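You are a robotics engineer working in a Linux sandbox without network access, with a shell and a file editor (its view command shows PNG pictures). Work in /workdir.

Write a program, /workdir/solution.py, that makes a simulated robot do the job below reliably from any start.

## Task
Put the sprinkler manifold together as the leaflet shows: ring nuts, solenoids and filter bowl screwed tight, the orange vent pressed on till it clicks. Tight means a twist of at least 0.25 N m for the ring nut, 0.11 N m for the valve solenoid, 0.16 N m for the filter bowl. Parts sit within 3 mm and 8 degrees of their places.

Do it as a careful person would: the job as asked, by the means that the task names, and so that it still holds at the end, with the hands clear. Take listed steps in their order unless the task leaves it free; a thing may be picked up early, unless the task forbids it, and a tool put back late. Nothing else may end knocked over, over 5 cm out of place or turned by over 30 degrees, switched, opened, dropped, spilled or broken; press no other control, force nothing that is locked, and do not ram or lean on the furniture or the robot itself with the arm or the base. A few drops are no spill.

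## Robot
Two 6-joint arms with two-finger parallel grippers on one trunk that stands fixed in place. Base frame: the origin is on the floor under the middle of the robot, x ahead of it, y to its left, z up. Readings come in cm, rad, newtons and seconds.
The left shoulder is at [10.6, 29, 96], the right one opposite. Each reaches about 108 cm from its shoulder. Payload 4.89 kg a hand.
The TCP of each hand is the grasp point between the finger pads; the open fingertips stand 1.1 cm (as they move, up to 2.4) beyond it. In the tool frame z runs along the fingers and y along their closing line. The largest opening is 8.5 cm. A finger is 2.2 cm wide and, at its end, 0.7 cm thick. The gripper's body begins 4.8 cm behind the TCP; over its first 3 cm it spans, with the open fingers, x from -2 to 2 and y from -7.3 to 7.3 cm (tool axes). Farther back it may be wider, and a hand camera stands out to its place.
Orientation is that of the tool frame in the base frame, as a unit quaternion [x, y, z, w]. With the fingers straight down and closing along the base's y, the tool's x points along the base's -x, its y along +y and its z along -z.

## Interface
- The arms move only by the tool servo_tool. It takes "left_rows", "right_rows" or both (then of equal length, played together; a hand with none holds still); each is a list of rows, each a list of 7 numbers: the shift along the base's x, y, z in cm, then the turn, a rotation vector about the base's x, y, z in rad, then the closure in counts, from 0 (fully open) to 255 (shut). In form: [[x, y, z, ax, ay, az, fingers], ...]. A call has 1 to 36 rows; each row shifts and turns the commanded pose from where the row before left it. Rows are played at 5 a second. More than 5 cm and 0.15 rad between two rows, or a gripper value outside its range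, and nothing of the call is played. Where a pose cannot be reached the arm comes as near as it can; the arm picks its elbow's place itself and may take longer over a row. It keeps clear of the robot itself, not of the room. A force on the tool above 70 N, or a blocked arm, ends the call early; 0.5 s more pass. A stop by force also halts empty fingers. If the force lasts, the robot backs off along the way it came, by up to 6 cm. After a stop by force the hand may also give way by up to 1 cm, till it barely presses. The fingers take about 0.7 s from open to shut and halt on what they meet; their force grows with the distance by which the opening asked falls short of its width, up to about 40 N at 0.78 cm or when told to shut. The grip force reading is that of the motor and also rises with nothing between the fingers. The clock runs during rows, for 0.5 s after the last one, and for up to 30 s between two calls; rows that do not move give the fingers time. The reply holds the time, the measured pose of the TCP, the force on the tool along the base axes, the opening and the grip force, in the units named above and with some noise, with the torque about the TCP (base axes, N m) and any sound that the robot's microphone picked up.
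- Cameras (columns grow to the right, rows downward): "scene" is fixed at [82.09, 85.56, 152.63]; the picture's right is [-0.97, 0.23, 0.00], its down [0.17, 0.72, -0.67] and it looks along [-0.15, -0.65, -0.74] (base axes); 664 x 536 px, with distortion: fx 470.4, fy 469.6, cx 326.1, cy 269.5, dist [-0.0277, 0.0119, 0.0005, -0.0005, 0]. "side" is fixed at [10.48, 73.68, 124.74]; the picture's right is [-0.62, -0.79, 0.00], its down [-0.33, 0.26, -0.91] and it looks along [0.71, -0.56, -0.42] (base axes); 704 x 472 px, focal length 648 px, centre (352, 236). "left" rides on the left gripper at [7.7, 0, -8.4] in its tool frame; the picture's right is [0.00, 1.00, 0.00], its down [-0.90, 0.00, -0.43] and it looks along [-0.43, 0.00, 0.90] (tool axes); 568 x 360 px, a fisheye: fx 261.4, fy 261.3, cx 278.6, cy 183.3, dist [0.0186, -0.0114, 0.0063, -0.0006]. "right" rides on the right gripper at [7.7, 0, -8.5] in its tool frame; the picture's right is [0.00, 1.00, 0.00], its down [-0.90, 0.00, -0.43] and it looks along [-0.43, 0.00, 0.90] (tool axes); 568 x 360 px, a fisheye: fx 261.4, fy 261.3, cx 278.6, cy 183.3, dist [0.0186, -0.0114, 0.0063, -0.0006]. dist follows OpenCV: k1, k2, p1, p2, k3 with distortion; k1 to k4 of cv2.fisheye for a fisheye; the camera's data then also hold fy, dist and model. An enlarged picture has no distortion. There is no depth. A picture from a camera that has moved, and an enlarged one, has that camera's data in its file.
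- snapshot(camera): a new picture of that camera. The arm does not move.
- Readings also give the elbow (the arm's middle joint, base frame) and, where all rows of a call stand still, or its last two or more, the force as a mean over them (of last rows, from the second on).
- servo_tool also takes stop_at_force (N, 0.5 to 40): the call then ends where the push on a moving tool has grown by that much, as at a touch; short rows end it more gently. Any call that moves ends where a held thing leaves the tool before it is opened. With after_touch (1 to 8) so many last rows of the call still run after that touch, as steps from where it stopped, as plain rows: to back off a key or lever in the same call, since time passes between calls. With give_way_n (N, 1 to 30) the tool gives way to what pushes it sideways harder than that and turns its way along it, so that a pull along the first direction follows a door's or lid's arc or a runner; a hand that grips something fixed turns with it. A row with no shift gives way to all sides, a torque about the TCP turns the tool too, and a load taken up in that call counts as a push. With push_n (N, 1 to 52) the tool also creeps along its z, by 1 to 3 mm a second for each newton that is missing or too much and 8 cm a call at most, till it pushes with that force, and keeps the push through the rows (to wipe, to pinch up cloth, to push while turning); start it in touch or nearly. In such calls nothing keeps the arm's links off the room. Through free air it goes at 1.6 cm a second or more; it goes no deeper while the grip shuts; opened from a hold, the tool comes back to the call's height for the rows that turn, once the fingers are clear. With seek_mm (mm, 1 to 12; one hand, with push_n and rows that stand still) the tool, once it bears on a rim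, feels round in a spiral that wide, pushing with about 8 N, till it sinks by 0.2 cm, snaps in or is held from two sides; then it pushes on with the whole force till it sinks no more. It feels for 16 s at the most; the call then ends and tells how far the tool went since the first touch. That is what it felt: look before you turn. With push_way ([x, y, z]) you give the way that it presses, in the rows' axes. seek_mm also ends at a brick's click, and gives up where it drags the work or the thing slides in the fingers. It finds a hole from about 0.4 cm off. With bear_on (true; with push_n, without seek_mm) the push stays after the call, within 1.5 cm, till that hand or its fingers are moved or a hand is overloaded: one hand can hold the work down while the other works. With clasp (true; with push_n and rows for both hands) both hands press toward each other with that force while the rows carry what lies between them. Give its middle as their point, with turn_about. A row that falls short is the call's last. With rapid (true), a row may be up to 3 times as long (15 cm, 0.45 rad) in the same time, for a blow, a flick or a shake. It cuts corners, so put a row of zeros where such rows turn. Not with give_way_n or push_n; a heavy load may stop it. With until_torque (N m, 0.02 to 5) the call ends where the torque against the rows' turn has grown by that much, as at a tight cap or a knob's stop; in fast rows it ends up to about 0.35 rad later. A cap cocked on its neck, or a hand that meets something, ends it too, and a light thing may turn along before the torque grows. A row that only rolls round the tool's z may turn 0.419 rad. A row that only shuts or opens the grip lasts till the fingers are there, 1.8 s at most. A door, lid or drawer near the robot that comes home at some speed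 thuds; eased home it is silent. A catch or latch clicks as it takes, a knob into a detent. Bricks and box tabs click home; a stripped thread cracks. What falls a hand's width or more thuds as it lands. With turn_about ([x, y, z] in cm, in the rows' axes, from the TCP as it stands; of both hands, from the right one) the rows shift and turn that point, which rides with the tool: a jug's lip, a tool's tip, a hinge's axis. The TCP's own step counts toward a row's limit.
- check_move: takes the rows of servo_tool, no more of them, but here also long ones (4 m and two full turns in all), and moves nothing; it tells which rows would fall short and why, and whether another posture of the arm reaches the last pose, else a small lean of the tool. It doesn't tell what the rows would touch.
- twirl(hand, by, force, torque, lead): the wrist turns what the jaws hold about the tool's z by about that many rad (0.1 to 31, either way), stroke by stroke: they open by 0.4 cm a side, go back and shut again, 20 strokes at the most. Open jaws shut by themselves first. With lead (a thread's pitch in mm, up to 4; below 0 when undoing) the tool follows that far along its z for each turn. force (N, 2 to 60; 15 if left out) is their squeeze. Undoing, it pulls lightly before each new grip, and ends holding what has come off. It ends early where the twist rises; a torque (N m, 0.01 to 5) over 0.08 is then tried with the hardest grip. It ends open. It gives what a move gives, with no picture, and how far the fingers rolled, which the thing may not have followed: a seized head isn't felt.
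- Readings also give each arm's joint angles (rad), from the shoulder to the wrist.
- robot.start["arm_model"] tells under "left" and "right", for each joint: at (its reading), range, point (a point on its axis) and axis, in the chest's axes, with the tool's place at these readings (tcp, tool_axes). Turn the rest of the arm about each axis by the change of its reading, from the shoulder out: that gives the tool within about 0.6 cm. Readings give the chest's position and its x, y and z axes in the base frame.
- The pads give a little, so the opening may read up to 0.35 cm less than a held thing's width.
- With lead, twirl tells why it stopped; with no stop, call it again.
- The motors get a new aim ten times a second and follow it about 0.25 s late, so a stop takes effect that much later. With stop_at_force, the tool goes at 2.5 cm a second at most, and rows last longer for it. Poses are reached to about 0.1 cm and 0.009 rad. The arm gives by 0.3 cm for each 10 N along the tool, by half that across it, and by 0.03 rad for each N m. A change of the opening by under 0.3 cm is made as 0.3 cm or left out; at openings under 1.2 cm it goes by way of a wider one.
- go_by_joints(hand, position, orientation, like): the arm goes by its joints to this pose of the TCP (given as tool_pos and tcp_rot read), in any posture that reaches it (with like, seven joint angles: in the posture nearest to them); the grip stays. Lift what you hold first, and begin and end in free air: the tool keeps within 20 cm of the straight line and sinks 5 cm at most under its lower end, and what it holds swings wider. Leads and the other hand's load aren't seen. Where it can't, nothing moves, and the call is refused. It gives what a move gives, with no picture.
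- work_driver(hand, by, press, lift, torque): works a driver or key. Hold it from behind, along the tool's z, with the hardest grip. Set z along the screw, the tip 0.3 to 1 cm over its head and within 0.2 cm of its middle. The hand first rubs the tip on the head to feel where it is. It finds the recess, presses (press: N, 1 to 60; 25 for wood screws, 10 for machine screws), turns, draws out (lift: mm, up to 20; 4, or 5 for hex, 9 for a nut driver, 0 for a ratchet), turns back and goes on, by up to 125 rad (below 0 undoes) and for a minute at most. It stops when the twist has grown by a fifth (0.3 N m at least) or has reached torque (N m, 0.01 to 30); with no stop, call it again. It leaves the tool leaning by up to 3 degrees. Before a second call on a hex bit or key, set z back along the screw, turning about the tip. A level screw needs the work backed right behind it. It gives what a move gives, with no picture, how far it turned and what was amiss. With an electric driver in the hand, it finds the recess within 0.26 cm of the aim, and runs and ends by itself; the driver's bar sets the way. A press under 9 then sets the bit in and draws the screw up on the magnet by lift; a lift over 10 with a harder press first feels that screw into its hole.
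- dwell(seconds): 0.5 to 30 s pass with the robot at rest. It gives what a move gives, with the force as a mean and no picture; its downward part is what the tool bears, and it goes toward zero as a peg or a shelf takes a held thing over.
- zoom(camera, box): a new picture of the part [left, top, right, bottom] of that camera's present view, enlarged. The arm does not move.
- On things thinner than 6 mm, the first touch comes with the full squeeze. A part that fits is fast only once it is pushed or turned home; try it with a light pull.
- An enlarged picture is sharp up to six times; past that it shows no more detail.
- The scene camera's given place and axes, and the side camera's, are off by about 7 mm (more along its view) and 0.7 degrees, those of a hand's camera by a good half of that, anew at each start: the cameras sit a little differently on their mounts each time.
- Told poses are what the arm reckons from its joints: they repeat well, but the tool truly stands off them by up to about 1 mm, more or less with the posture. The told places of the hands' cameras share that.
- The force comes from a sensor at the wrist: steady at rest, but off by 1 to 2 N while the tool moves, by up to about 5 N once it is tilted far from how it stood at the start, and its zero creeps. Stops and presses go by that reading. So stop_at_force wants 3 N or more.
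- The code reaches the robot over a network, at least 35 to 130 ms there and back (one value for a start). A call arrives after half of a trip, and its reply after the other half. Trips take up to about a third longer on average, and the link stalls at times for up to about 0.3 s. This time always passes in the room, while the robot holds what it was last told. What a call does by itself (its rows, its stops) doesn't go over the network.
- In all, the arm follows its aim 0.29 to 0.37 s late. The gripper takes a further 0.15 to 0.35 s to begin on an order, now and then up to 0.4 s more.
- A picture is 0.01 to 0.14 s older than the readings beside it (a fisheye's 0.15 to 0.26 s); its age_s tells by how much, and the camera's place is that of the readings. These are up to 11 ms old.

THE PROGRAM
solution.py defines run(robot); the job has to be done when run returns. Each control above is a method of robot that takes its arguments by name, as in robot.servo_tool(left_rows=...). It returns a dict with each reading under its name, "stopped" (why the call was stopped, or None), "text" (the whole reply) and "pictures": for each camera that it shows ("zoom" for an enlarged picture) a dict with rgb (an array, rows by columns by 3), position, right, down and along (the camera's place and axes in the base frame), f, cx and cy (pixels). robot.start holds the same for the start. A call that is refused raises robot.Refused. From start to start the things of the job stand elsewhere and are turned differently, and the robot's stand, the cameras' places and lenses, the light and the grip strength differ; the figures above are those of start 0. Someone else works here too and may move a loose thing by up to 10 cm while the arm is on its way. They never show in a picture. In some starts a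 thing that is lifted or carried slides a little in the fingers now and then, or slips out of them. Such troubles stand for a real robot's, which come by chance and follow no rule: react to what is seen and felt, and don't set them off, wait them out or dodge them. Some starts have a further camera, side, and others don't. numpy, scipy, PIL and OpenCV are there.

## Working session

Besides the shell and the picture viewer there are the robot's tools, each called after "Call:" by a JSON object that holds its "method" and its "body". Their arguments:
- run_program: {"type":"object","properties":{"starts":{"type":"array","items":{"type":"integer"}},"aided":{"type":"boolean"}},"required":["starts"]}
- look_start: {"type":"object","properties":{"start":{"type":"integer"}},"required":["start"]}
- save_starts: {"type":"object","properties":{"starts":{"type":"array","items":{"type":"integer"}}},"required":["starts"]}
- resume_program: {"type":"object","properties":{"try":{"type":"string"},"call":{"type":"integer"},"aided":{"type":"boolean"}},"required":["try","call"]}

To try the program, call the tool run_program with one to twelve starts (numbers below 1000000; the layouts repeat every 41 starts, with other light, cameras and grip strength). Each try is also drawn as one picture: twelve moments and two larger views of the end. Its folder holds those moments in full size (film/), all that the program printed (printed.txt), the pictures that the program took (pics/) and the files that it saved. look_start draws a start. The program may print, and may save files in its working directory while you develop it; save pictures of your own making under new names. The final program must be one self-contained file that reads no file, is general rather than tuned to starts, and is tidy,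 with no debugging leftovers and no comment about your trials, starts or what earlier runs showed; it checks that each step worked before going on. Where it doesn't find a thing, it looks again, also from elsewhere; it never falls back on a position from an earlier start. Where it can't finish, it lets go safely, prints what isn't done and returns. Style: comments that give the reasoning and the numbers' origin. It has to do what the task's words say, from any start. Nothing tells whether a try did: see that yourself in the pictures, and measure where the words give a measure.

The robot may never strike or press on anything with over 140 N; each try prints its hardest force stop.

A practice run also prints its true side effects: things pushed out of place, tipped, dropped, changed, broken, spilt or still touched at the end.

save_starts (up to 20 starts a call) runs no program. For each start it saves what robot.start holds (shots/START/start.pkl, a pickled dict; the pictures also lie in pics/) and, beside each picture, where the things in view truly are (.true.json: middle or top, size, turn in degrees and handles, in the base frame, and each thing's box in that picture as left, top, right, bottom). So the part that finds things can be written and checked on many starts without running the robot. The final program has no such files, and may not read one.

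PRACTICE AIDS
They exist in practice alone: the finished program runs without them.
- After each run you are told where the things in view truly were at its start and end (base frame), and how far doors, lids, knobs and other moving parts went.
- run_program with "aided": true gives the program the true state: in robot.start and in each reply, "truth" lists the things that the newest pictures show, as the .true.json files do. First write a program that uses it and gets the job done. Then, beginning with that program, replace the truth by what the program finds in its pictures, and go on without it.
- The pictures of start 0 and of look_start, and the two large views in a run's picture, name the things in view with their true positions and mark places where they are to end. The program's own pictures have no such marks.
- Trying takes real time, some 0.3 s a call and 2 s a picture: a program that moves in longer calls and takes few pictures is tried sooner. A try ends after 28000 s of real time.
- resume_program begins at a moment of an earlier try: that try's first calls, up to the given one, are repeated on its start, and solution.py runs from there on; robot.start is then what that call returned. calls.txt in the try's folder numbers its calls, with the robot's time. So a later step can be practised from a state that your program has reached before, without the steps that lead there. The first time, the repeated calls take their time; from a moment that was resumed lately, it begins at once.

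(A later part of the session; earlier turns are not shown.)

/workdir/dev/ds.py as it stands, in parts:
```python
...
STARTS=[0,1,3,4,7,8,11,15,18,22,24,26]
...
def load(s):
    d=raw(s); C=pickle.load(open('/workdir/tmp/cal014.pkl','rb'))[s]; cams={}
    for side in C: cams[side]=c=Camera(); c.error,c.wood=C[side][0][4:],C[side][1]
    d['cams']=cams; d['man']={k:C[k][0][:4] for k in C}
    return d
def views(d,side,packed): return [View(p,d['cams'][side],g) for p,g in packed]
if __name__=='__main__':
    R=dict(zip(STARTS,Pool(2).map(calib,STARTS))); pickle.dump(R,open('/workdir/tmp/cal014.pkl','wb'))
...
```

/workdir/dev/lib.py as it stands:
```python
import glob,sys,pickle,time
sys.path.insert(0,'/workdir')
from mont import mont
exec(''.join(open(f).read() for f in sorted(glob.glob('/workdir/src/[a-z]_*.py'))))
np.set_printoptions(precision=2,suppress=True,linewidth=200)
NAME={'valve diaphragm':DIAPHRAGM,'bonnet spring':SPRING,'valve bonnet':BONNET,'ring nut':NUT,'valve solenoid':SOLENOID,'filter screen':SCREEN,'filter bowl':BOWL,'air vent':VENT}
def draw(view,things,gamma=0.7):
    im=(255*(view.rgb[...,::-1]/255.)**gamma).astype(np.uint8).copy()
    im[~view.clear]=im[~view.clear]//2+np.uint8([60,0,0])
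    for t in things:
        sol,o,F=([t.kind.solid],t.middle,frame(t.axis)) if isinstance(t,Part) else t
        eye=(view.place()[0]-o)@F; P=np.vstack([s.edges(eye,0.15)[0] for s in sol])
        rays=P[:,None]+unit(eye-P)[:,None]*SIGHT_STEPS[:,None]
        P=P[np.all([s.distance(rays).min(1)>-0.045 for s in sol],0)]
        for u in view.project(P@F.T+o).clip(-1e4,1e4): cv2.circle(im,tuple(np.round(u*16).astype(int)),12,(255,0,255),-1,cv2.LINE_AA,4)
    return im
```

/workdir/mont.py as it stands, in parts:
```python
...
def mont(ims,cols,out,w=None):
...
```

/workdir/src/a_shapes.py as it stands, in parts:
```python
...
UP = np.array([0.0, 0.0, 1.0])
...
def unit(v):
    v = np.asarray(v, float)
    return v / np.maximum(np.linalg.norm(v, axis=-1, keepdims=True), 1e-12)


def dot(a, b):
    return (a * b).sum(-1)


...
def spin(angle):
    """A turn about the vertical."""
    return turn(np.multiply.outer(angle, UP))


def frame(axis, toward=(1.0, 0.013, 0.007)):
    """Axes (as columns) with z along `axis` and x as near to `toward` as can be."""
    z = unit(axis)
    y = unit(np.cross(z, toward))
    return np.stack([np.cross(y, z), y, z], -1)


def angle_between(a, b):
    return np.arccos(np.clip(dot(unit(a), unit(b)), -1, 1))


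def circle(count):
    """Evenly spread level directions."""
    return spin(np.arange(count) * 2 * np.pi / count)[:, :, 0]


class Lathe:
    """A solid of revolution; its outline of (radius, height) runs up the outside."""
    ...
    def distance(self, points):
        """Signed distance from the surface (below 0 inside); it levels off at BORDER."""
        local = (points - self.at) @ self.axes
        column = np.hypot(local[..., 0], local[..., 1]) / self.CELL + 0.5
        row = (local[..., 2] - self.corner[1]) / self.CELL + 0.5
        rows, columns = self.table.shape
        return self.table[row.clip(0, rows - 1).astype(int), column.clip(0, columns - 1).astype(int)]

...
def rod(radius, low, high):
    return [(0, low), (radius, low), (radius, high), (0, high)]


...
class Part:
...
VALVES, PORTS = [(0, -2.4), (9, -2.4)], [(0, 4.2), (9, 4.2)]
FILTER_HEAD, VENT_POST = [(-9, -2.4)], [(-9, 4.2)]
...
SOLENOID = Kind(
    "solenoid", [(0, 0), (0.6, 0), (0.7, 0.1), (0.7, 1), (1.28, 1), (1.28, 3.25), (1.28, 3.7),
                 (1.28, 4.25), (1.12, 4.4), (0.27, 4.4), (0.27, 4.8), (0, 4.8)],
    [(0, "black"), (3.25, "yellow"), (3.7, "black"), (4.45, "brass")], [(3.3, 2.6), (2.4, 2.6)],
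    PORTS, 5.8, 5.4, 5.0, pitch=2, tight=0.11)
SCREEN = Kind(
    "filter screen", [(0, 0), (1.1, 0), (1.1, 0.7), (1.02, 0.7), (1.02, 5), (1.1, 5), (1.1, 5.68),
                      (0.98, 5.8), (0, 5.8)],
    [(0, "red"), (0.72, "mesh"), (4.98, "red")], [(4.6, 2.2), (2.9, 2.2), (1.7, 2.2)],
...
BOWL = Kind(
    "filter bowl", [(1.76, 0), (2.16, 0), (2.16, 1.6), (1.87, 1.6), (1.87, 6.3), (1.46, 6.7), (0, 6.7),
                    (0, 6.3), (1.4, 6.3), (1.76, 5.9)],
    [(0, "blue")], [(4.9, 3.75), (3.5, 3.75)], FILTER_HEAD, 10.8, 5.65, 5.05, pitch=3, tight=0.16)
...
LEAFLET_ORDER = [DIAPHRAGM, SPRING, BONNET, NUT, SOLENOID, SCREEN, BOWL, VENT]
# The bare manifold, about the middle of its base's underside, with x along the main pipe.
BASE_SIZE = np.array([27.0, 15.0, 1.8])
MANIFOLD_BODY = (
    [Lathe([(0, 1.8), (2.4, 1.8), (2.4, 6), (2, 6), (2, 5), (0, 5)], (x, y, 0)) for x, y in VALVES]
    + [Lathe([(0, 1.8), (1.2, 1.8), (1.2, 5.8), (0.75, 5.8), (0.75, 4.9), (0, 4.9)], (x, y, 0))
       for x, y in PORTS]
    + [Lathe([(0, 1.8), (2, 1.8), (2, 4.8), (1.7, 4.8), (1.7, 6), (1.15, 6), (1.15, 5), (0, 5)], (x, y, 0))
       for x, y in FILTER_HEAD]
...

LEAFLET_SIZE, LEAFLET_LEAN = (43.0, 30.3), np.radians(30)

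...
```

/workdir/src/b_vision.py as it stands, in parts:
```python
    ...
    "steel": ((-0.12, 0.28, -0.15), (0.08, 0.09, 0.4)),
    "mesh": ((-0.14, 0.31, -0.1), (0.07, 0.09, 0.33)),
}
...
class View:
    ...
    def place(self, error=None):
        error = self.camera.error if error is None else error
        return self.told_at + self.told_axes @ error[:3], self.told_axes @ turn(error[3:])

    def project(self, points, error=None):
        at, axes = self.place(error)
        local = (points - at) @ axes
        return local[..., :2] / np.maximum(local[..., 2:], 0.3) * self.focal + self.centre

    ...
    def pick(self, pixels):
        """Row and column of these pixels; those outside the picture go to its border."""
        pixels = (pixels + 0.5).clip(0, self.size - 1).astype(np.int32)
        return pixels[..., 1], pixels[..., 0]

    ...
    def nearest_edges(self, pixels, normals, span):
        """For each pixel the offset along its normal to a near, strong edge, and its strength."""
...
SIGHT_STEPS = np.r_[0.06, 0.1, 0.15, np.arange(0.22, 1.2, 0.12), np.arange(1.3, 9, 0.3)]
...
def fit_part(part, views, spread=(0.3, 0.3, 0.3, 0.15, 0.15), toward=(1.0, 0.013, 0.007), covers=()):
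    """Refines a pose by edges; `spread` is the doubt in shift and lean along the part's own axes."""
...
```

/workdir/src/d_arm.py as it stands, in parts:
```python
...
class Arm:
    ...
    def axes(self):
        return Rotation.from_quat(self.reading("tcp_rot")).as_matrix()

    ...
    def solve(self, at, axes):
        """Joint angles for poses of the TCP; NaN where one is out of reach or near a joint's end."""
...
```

View /workdir/tmp/m.png

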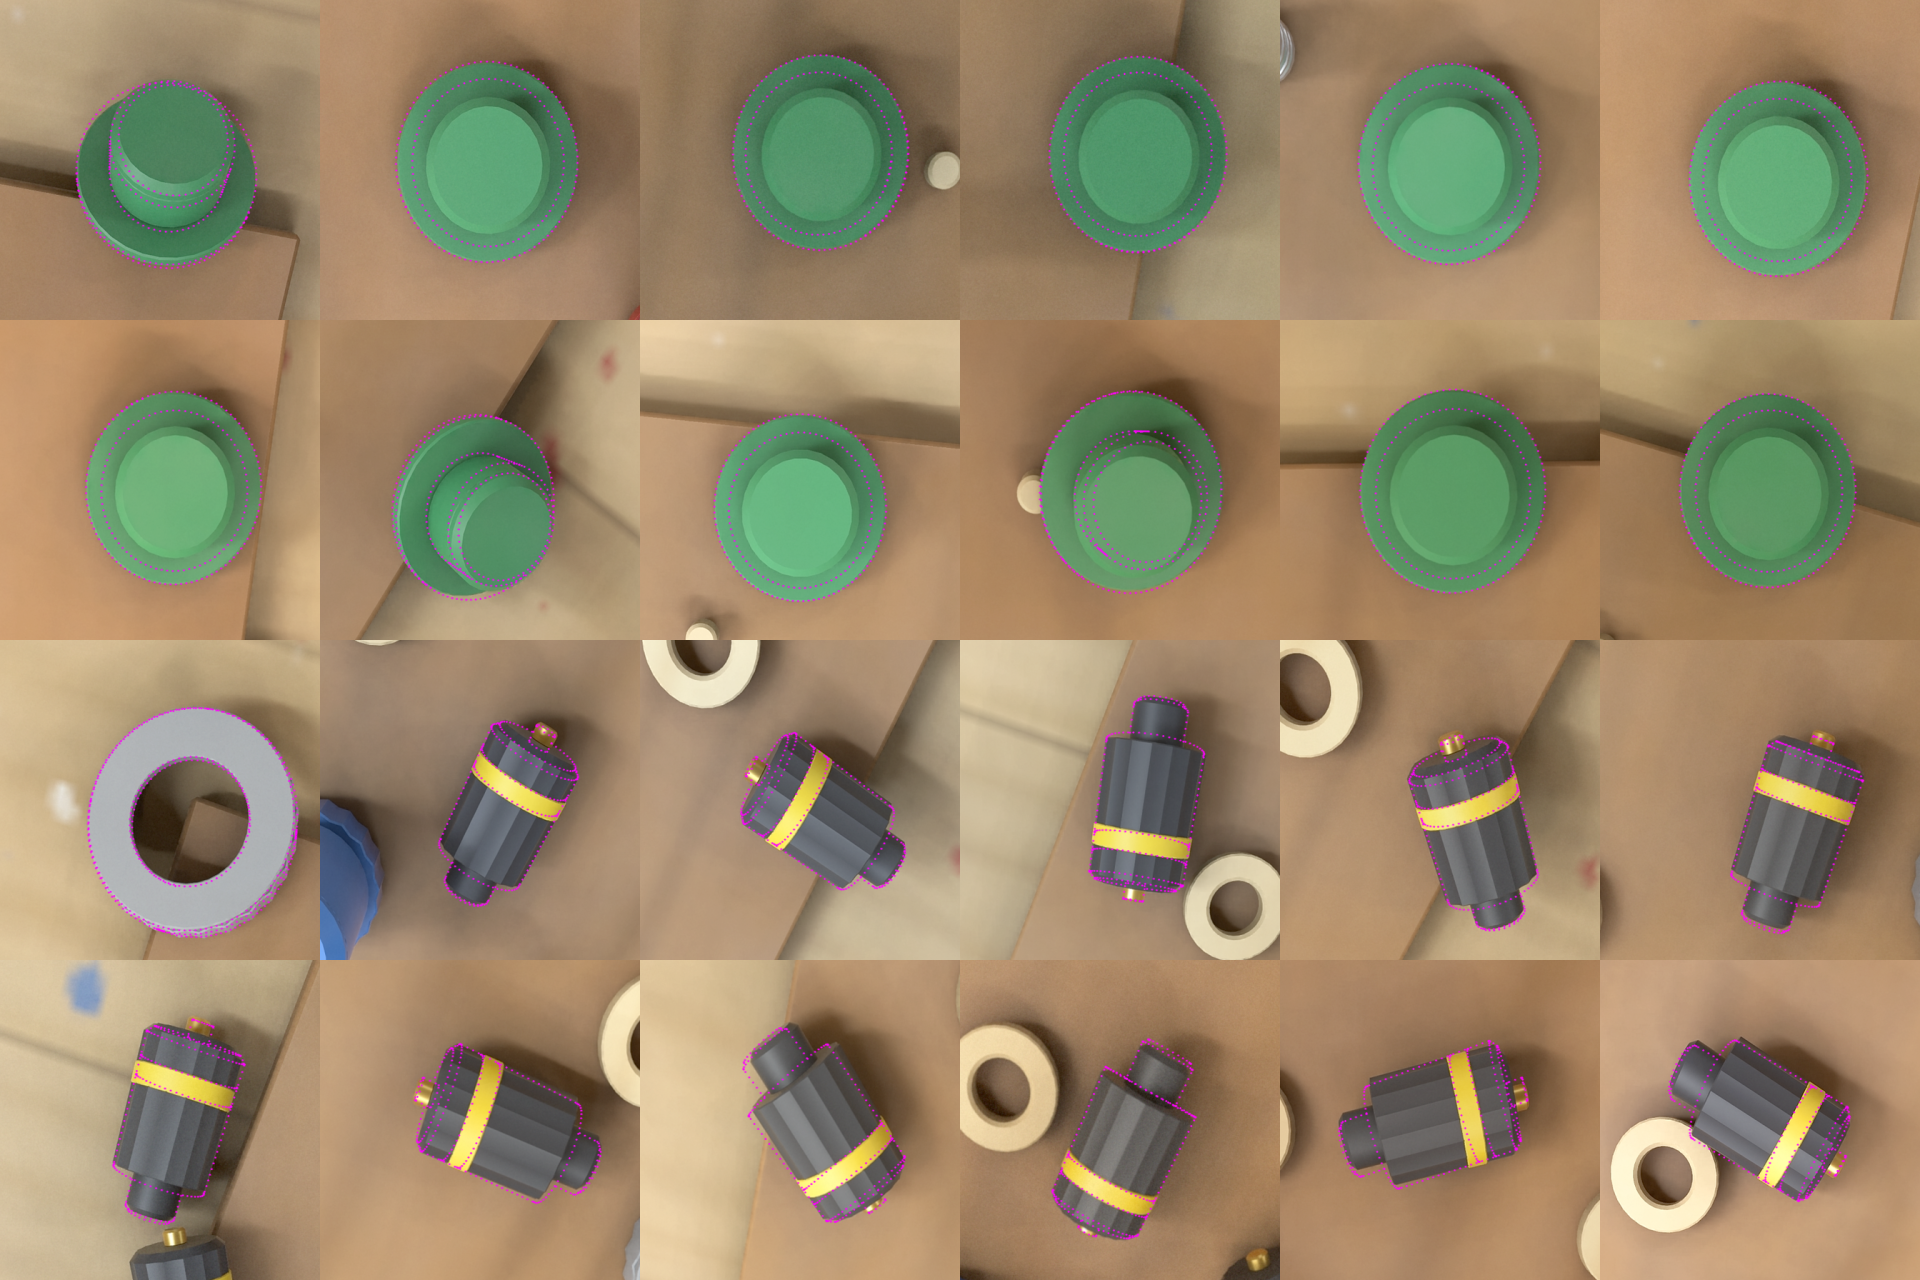

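```bash
cd /workdir/dev; cat > t_profile.py <<'E'
# mean unwrapped "silhouette" picture: sample the image along the silhouette plane (r,z) of lying parts at true pose
from ds import *
R=pickle.load(open('../tmp/parts014.pkl','rb')); want=sys.argv[1:]
ims={}; i=0
for s in STARTS:
    d=load(s)
    for t,side,packed in d['parts']:
        x=R[i]; i+=1; kind=NAME[t['name']]
        if not any(w in kind.name for w in want) or len(ims.setdefault(kind.name,[]))>=6: continue
        vs=views(d,side,packed); m,a=x['p']; tt=np.radians(t['tilt'])
        h=unit(a*[1,1,0]); a=h*np.sin(tt)+UP*np.cos(tt)
        p=Part(kind,np.r_[m[:2],t['centre'][2]],a)
        p,q=fit_part(p,vs,(.2,.2,.2,.002,.002) if t['tilt']<5 else (.2,.2,.2,.1,.002),toward=UP+[1e-3,0,0] )
        v=max(vs,key=lambda v:np.sin(angle_between(p.middle-v.place()[0],p.axis)))
        ims[kind.name].append((np.sin(angle_between(p.middle-v.place()[0],p.axis)),draw(v,[p])[84:484,84:484])); print(kind.name,s,(p.middle-t['centre']).round(2),round(q,2),t['size'])
mont([im for k in ims.values() for _,im in sorted(k,key=lambda e:-e[0])[:3]],3,'../tmp/m.png',640)
E
python3 t_profile.py solenoid bowl screen
```

```text
filter screen 0 [0.69 0.09 0.  ] 0.28 [2.2, 2.2, 5.8]
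solenoid 0 [-0.13 -0.02 -0.02] 0.62 [2.6, 2.6, 4.8]
solenoid 0 [-0.14 -0.05 -0.06] 0.67 [2.6, 2.6, 4.8]
filter bowl 0 [-0.18  0.04  0.04] 0.68 [4.3, 4.3, 6.7]
filter screen 1 [ 0.08 -0.04 -0.01] 0.39 [2.2, 2.2, 5.8]
solenoid 1 [-0.01  0.28  0.18] 0.64 [2.6, 2.6, 4.8]
solenoid 1 [-0.07  0.26  0.16] 0.61 [2.6, 2.6, 4.8]
filter bowl 1 [-0.08  0.29  0.2 ] 0.67 [4.3, 4.3, 6.7]
filter screen 3 [ 0.04 -0.3  -0.12] 0.86 [2.2, 2.2, 5.8]
solenoid 3 [-0.22 -0.17  0.08] 0.53 [2.6, 2.6, 4.8]
solenoid 3 [-0.1  -0.13  0.  ] 0.61 [2.6, 2.6, 4.8]
filter bowl 3 [-0.16 -0.21  0.06] 0.46 [4.3, 4.3, 6.7]
filter screen 4 [-0.06  0.2  -0.04] 0.88 [2.2, 2.2, 5.8]
filter bowl 4 [0.01 0.61 0.07] 0.36 [4.3, 4.3, 6.7]
filter screen 7 [ 0.55  0.17 -0.03] 0.22 [2.2, 2.2, 5.8]
filter bowl 7 [ 0.13 -0.13  0.1 ] 0.7 [4.3, 4.3, 6.7]
filter screen 8 [ 0.   -0.11 -0.  ] 0.74 [2.2, 2.2, 5.8]
filter bowl 8 [-0.08 -0.01 -0.01] 0.71 [4.3, 4.3, 6.7]
```

View /workdir/tmp/m.png

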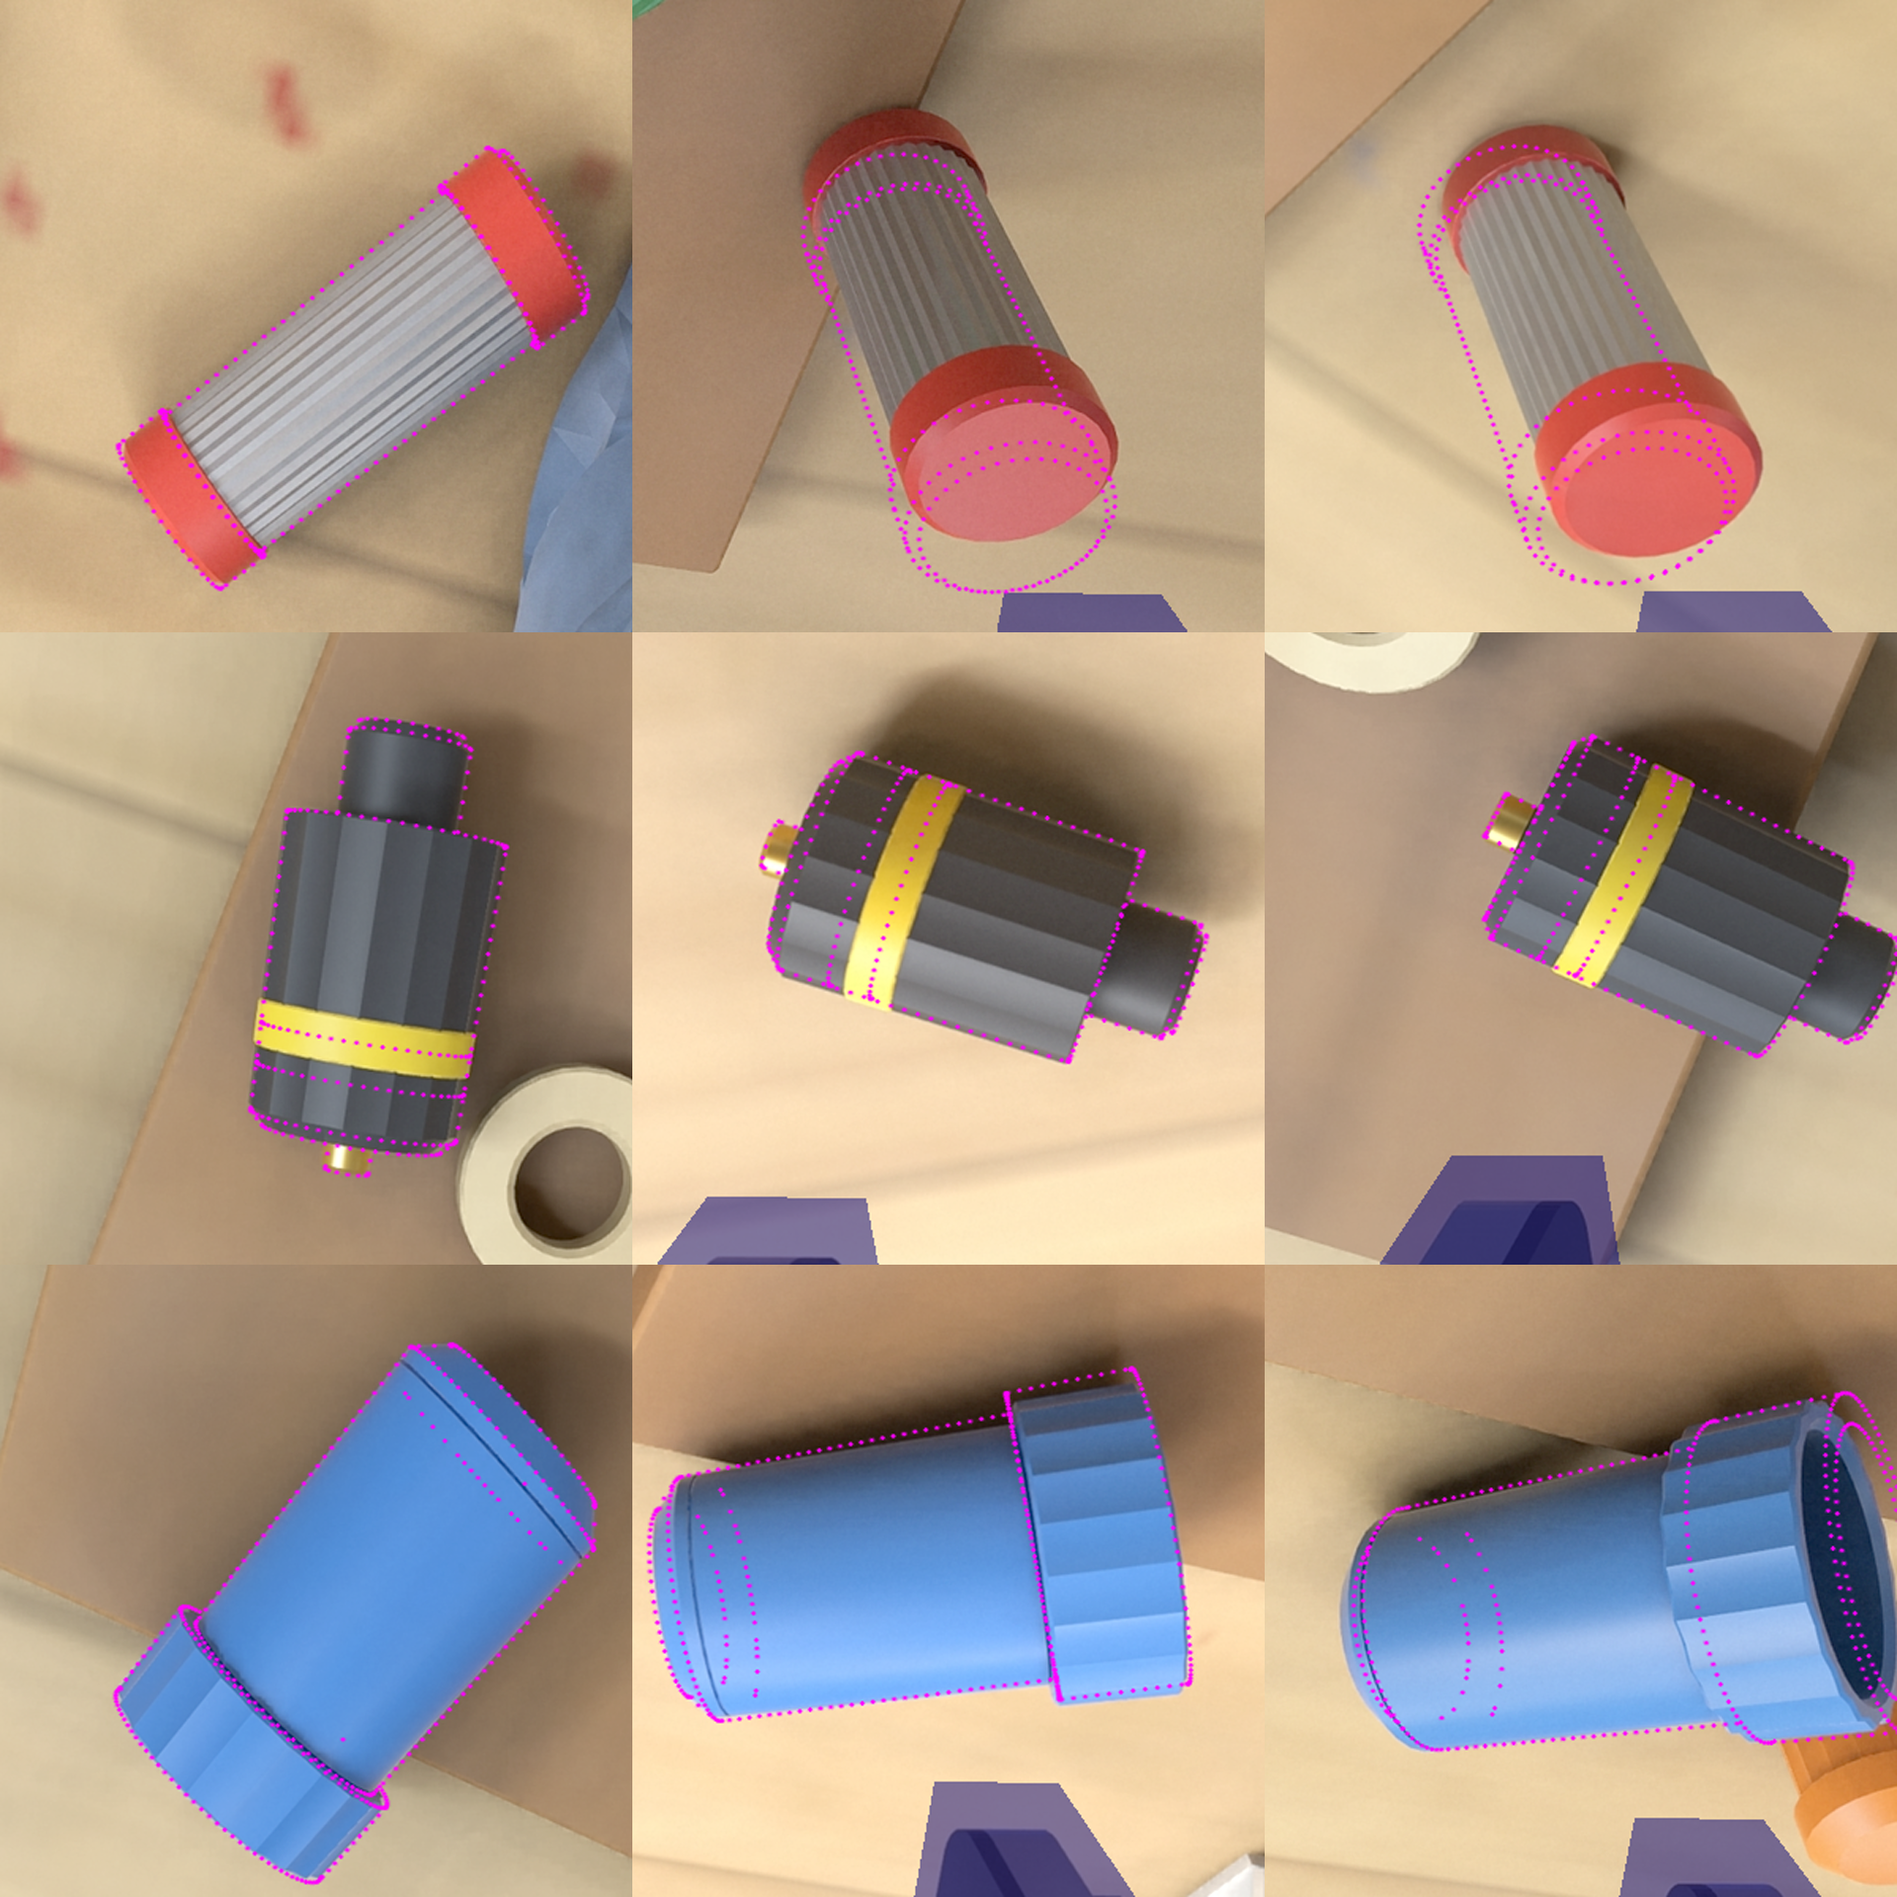

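```bash
cd /workdir; python3 - <<'E'
p='src/a_shapes.py'; s=open(p).read()
s=s.replace("(1.28, 3.25), (1.28, 3.7),","(1.28, 3), (1.28, 3.5),").replace('(3.25, "yellow"), (3.7, "black")','(3, "yellow"), (3.5, "black")')
s=s.replace("(1.1, 5.68),\n                      (0.98, 5.8)","(1.1, 5.6),\n                      (0.9, 5.8)")
s=s.replace("(0, 6.7),\n                    (0, 6.3), (1.4, 6.3), (1.76, 5.9)]","(0, 6.7),\n                    (0, 5.5)]")
open(p,'w').write(s)
p='src/b_vision.py'; s=open(p).read()
s=s.replace('"mesh": ((-0.14, 0.31, -0.1), (0.07, 0.09, 0.33))','"mesh": ((-0.06, 0.22, -0.35), (0.08, 0.09, 0.4))')
open(p,'w').write(s)
E
cd dev; cat > t_man.py <<'E'
from ds import *
d=load(int(sys.argv[1])); vs=views(d,'left',d['cal']['left']); x=d['man']['left']
ims=[draw(v,[(MANIFOLD_BODY,x[:3],spin(x[3]))],0.55) for v in vs]
mont([ims[int(i)] for i in sys.argv[2:]],2,'../tmp/m.png',1000)
print([np.degrees(angle_between(x[:3]-v.place()[0],-UP)).round() for v in vs],[np.linalg.norm(x[:3]-v.place()[0]).round() for v in vs])
E
python3 t_man.py 0 0 1 2 4
```

```text
[np.float64(3.0), np.float64(54.0), np.float64(3.0), np.float64(54.0), np.float64(54.0), np.float64(3.0)] [np.float64(26.0), np.float64(25.0), np.float64(26.0), np.float64(25.0), np.float64(25.0), np.float64(26.0)]
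```

View /workdir/tmp/m.png

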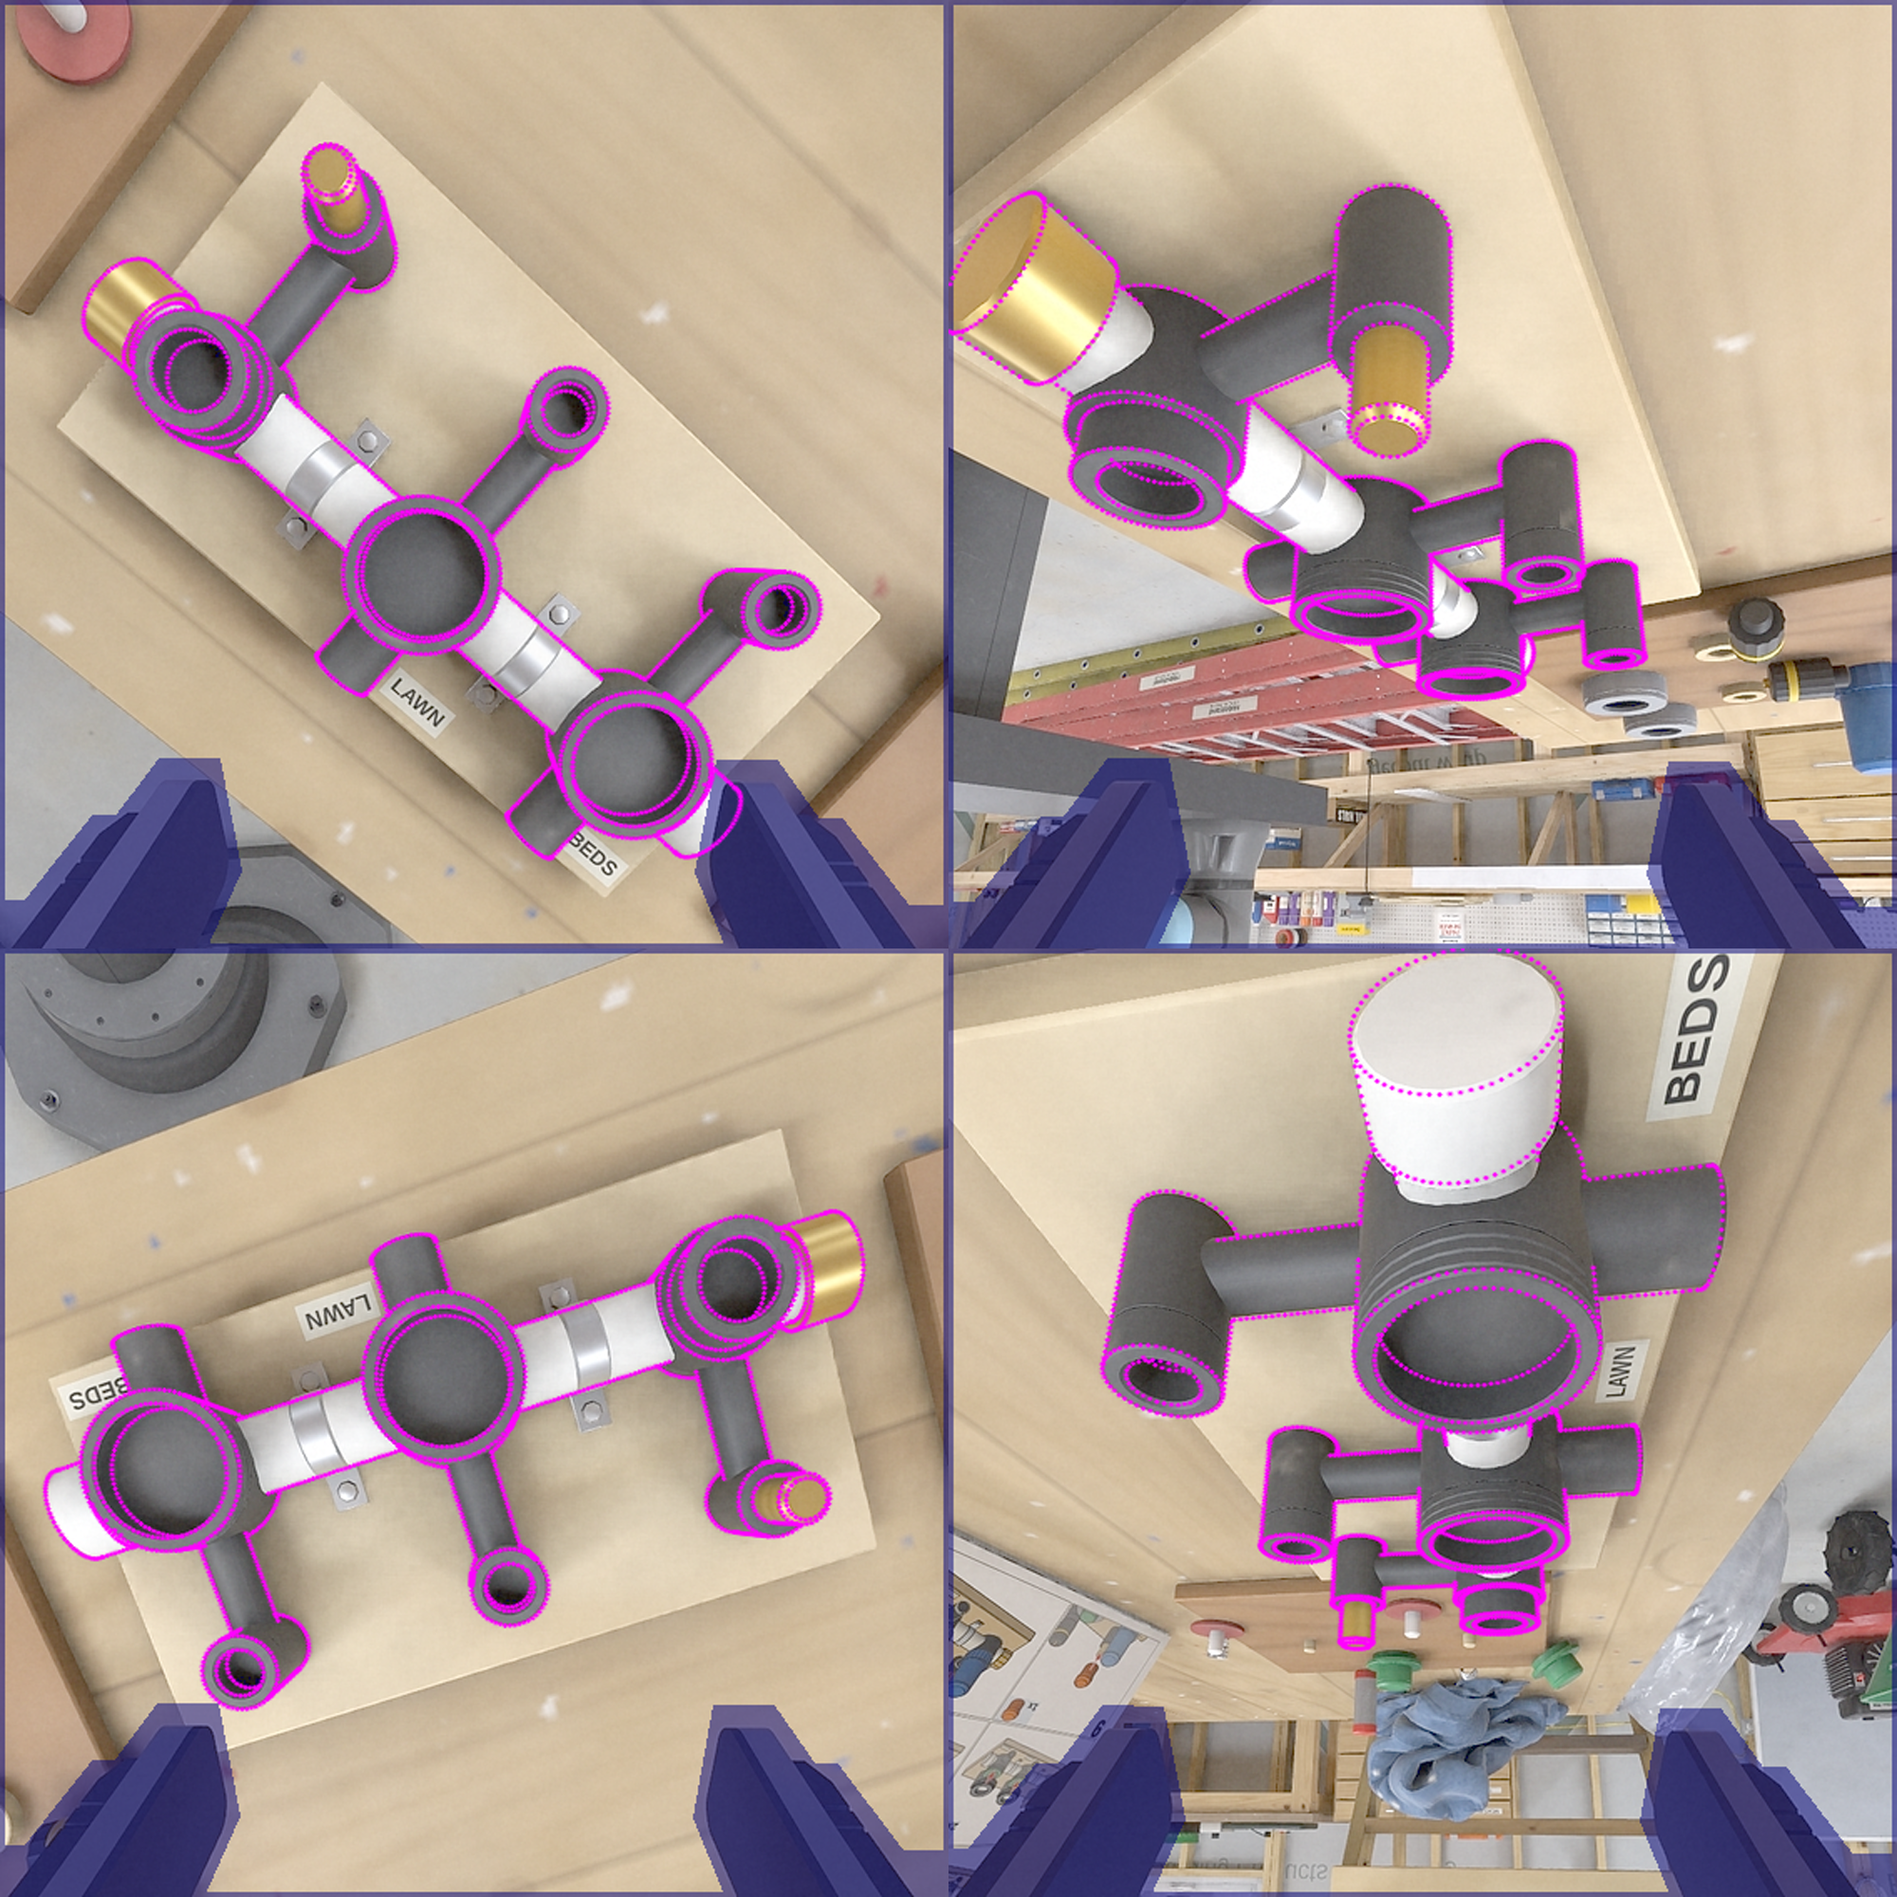

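```bash
cd /workdir; python3 - <<'E'
p='src/a_shapes.py'; s=open(p).read()
a=s.index("BASE_SIZE = "); b=s.index("LEAFLET_SIZE")
s=s[:a]+'''BASE_SIZE = np.array([27.0, 15.0, 2.0])
MANIFOLD_BODY = (
    [Lathe([(0, 2), (2.4, 2), (2.4, 6.2), (2, 6.2), (2, 5.1), (0, 5.1)], (x, y, 0)) for x, y in VALVES]
    + [Lathe([(0, 2), (1.2, 2), (1.2, 6), (0.75, 6), (0.75, 5), (0, 5)], (x, y, 0)) for x, y in PORTS]
    + [Lathe([(0, 2), (2, 2), (2, 5), (1.7, 5), (1.7, 6.2), (1.15, 6.2), (1.15, 5), (0, 5)], (x, y, 0))
       for x, y in FILTER_HEAD]
    + [Lathe([(0, 2), (1.2, 2), (1.2, 5), (0.75, 5), (0.75, 6.85), (0.6, 7), (0, 7)], (x, y, 0))
       for x, y in VENT_POST]
    + [Lathe(rod(1.1, -7.1, y), (x, 0, 3.4), (0, 1, 0)) for x, y in VALVES]
    + [Lathe(rod(0.8, -2.4, y), (x, 0, 3.4), (0, 1, 0)) for x, y in PORTS + VENT_POST]
    + [Lathe([(0, -13.3), (1.6, -13.3), (1.6, -11.7), (1.3, -11.7), (1.3, 12), (1.6, 12), (1.6, 13.4),
              (0, 13.4)], (0, -2.4, 3.4), (1, 1e-9, 0))])
# Spots on it, seen from above, whose colours tell where it stands and which way round.
MANIFOLD_MARKS = {
    "black": np.vstack([np.r_[seat, 6] + radius * circle(count) for seats, radius, count in (
        (VALVES, 1.9, 10), (FILTER_HEAD, 1.4, 8), (PORTS, 0.8, 6)) for seat in seats]
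        + [[(x, y, 4.2) for x, _ in VALVES for y in (-6.5, -5.5)],
           [(x, y, 4.2) for x, _ in PORTS + VENT_POST for y in (1, 2)]]),
    "brass": np.array([(-12.5, y, 4.7) for y in (-3.2, -2.4, -1.6)] + [(-9, 4.2, 6.7)]),
    "white": np.array([(x, y, 4.6) for x in (-6, -3.2, 3.2, 5.9, 12.7) for y in (-2.9, -1.9)]),
    "wood": np.array([(x, y, 2) for x in (-12.5, -4.5, 4.5, 12.5) for y in (1.5, 4, 6.5)]),
}

'''+s[b:]
open(p,'w').write(s)
E
cd dev; cat > t_dims.py <<'E'
from ds import *
def rims(solids,cases,span=0.15):
    rows={}
    for v,o,F in cases:
        cam=v.place()[0]; eye=(cam-o)@F
        for si,s in enumerate(solids):
            ol=s.outline
            for vi,(r,z) in enumerate(ol):
                if r==0: continue
                out=circle(int(40*r)+12)@s.axes.T; P=s.at+r*out+z*s.axes[:,2]; T=np.cross(s.axes[:,2],out)
                seen=v.clear[v.pick(v.project(P@F.T+o))]
                for q in solids:
                    rays=P[:,None]+unit(eye-P)[:,None]*SIGHT_STEPS[:,None]; seen&=q.distance(rays).min(1)>-0.045
                if seen.sum()<3: continue
                W=P[seen]@F.T+o; px=v.project(W); n=unit(v.project(W+.01*T[seen]@F.T)-px)[:,::-1]*[1,-1]; sc=v.focal/np.linalg.norm(W-cam,axis=1).mean()
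                off,st=v.nearest_edges(px,n,max(2.5,span*sc))
                J=np.c_[dot(v.project(W+.01*out[seen]@F.T)-px,n),dot(v.project(W+.01*F@s.axes[:,2])-px,n)]/.01/sc
                rows.setdefault((si,vi),[]).append(np.c_[J,off/sc,np.minimum(1,st/.12)*(st>.04)])
    return rows
def report(solids,rows):
    for si,s in enumerate(solids):
        o=[]
        for vi,(r,z) in enumerate(s.outline):
            if (si,vi) not in rows: continue
            A=np.vstack(rows[si,vi]); x=np.zeros(2)
            for k in (.1,.06,.04,.03,.03):
                w=A[:,3]/(1+((A[:,2]-A[:,:2]@x)/k)**2)**2; x=np.linalg.solve(A[:,:2].T@(A[:,:2]*w[:,None])+np.eye(2),A[:,:2].T@(w*A[:,2]))
            o.append(f"({r:.2f}{x[0]:+.2f},{z:.2f}{x[1]:+.2f}|{np.mean(A[:,3]*(abs(A[:,2]-A[:,:2]@x)<.04)):.1f})")
        print(s.at,*o)
if __name__=='__main__':
  if sys.argv[1]=='m':
    C=[]
    for s in STARTS:
        d=load(s); x=d['man']['left']; C+=[(v,x[:3],spin(x[3])) for v in views(d,'left',d['cal']['left'])]
    report(MANIFOLD_BODY,rims(MANIFOLD_BODY,C))
  else:
    R=pickle.load(open('../tmp/parts014.pkl','rb')); i=0; rows={k:{} for k in LEAFLET_ORDER}
    for s in STARTS:
        d=load(s)
        for t,side,packed in d['parts']:
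            x=R[i]; i+=1; k=NAME[t['name']]
            if 'bad' in x: continue
            for key,r in rims([k.solid],[(v,x['p'][0],frame(x['p'][1])) for v in views(d,side,packed)]).items(): rows[k].setdefault(key,[]).extend(r)
    for k in LEAFLET_ORDER: print(k.name,end=' '); report([k.solid],rows[k])
E
export OMP_NUM_THREADS=1; python3 ds.py | cut -c1-140; python3 t_dims.py m
```

```text
0 | [-0.02 -0.22 -0.11] 0.1 q0.61 n6 [ 1  0  4  3 -2 -4] | [-0.21 -0.03 -0.06] 0.0 q0.52 n6 [ -3   4 -10   3   4   3]
1 | [-0.06 -0.05 -0.05] 0.2 q0.58 n6 [-1  4 -3 -2 -2 -4] | [-0.11  0.25  0.14] 0.3 q0.47 n6 [-1  4 -3 -4 -6  2]
3 | [-0.04 -0.27 -0.13] 0.1 q0.56 n6 [-2 -1  8 -1 -4 -5] | [-0.1  -0.14  0.01] 0.2 q0.56 n6 [ 2  1 -3  3 -1 -8]
4 | [-0.05  0.18 -0.11] 0.5 q0.57 n6 [ 1  2 -2 -2  2  6] | [-0.04  0.07  0.04] 0.8 q0.34 n6 [ -1   0   0  13  -8 -11]
7 | [ 0.21  0.09 -0.11] 0.3 q0.57 n6 [1 0 5 8 6 2] | [ 0.2  -0.06  0.11] 0.2 q0.56 n6 [ 1  5 -3  0 -4 -5]
8 | [ 0.02 -0.06 -0.07] -0.1 q0.58 n6 [-1 -2  0  8 -1  1] | [-0.12 -0.04  0.01] -0.1 q0.54 n6 [-2 -1  5  3  0 -3]
11 | [-0.04 -0.09 -0.06] 0.2 q0.59 n6 [-1 -1  6 -4  3 -3] | [-0.15  0.    0.07] 0.3 q0.51 n6 [ 2 -3  0  7  3  0]
15 | [ 0.15  0.04 -0.05] 0.4 q0.55 n6 [-1  0 -4 -4  1  2] | [ 0.08 -0.15  0.01] 0.1 q0.57 n6 [ 3  1  2 -7  3  3]
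18 | [-0.08 -0.07 -0.07] 0.4 q0.59 n6 [ 2 -2 -7  1  3  4] | [0.01 0.03 0.13] 0.3 q0.58 n6 [ 2  4 -1 -1  5  3]
22 | [-0.   -0.12  0.04] 0.2 q0.56 n6 [ 0 -4  6  6  1 -6] | [-0.12 -0.07  0.04] 0.1 q0.56 n6 [ 3  0 -2  0  4 -1]
24 | [-0.23  0.06 -0.07] -0.2 q0.56 n6 [-1 -2 -5  2 -4  1] | [-0.06  0.12 -0.04] -0.3 q0.57 n6 [3 0 4 3 2 4]
26 | [ 0.04 -0.03  0.  ] 0.1 q0.62 n6 [-1  1 -3  2  9  7] | [ 0.03 -0.11  0.17] -0.5 q0.56 n6 [ 0  4  3 -1 -1 -4]
[ 0.  -2.4  0. ] (2.40-0.01,2.00+0.04|0.8) (2.40-0.00,6.20+0.00|0.6) (2.00+0.01,6.20+0.02|0.5) (2.00-0.00,5.10-0.01|0.4)
[ 9.  -2.4  0. ] (2.40-0.01,2.00+0.04|0.8) (2.40-0.02,6.20+0.01|0.6) (2.00+0.03,6.20+0.03|0.5) (2.00-0.02,5.10+0.01|0.6)
[0.  4.2 0. ] (1.20-0.01,2.00+0.04|0.9) (1.20-0.01,6.00+0.00|0.7) (0.75-0.01,6.00-0.05|0.6) (0.75+0.02,5.00-0.05|0.5)
[9.  4.2 0. ] (1.20-0.03,2.00+0.02|0.8) (1.20-0.01,6.00-0.00|0.6) (0.75-0.01,6.00-0.05|0.5) (0.75+0.04,5.00-0.02|0.5)
[-9.  -2.4  0. ] (2.00-0.01,2.00+0.03|0.8) (2.00-0.01,5.00+0.00|0.6) (1.70-0.02,5.00+0.04|0.7) (1.70-0.01,6.20+0.00|0.7) (1.15-0.00,6.20-0.07|0.6) (1.15+0.02,5.00+0.02|0.6)
[-9.   4.2  0. ] (1.20-0.02,2.00+0.04|0.8) (1.20-0.01,5.00-0.01|0.8) (0.75-0.03,5.00+0.06|0.8) (0.75-0.00,6.85-0.01|0.8) (0.60-0.06,7.00+0.04|0.6)
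[0.  0.  3.4] (1.10-0.02,-7.10-0.04|0.5)
[9.  0.  3.4] (1.10-0.02,-7.10-0.04|0.5)
[0.  0.  3.4]
[9.  0.  3.4]
[-9.   0.   3.4]
[ 0.  -2.4  3.4] (1.60-0.03,-13.30-0.00|0.6) (1.60-0.03,-11.70-0.03|0.6) (1.30-0.02,-11.70+0.06|0.7) (1.30-0.01,12.00+0.01|0.4) (1.60+0.01,12.00-0.05|0.6) (1.60-0.04,13.40-0.01|0.6)
```

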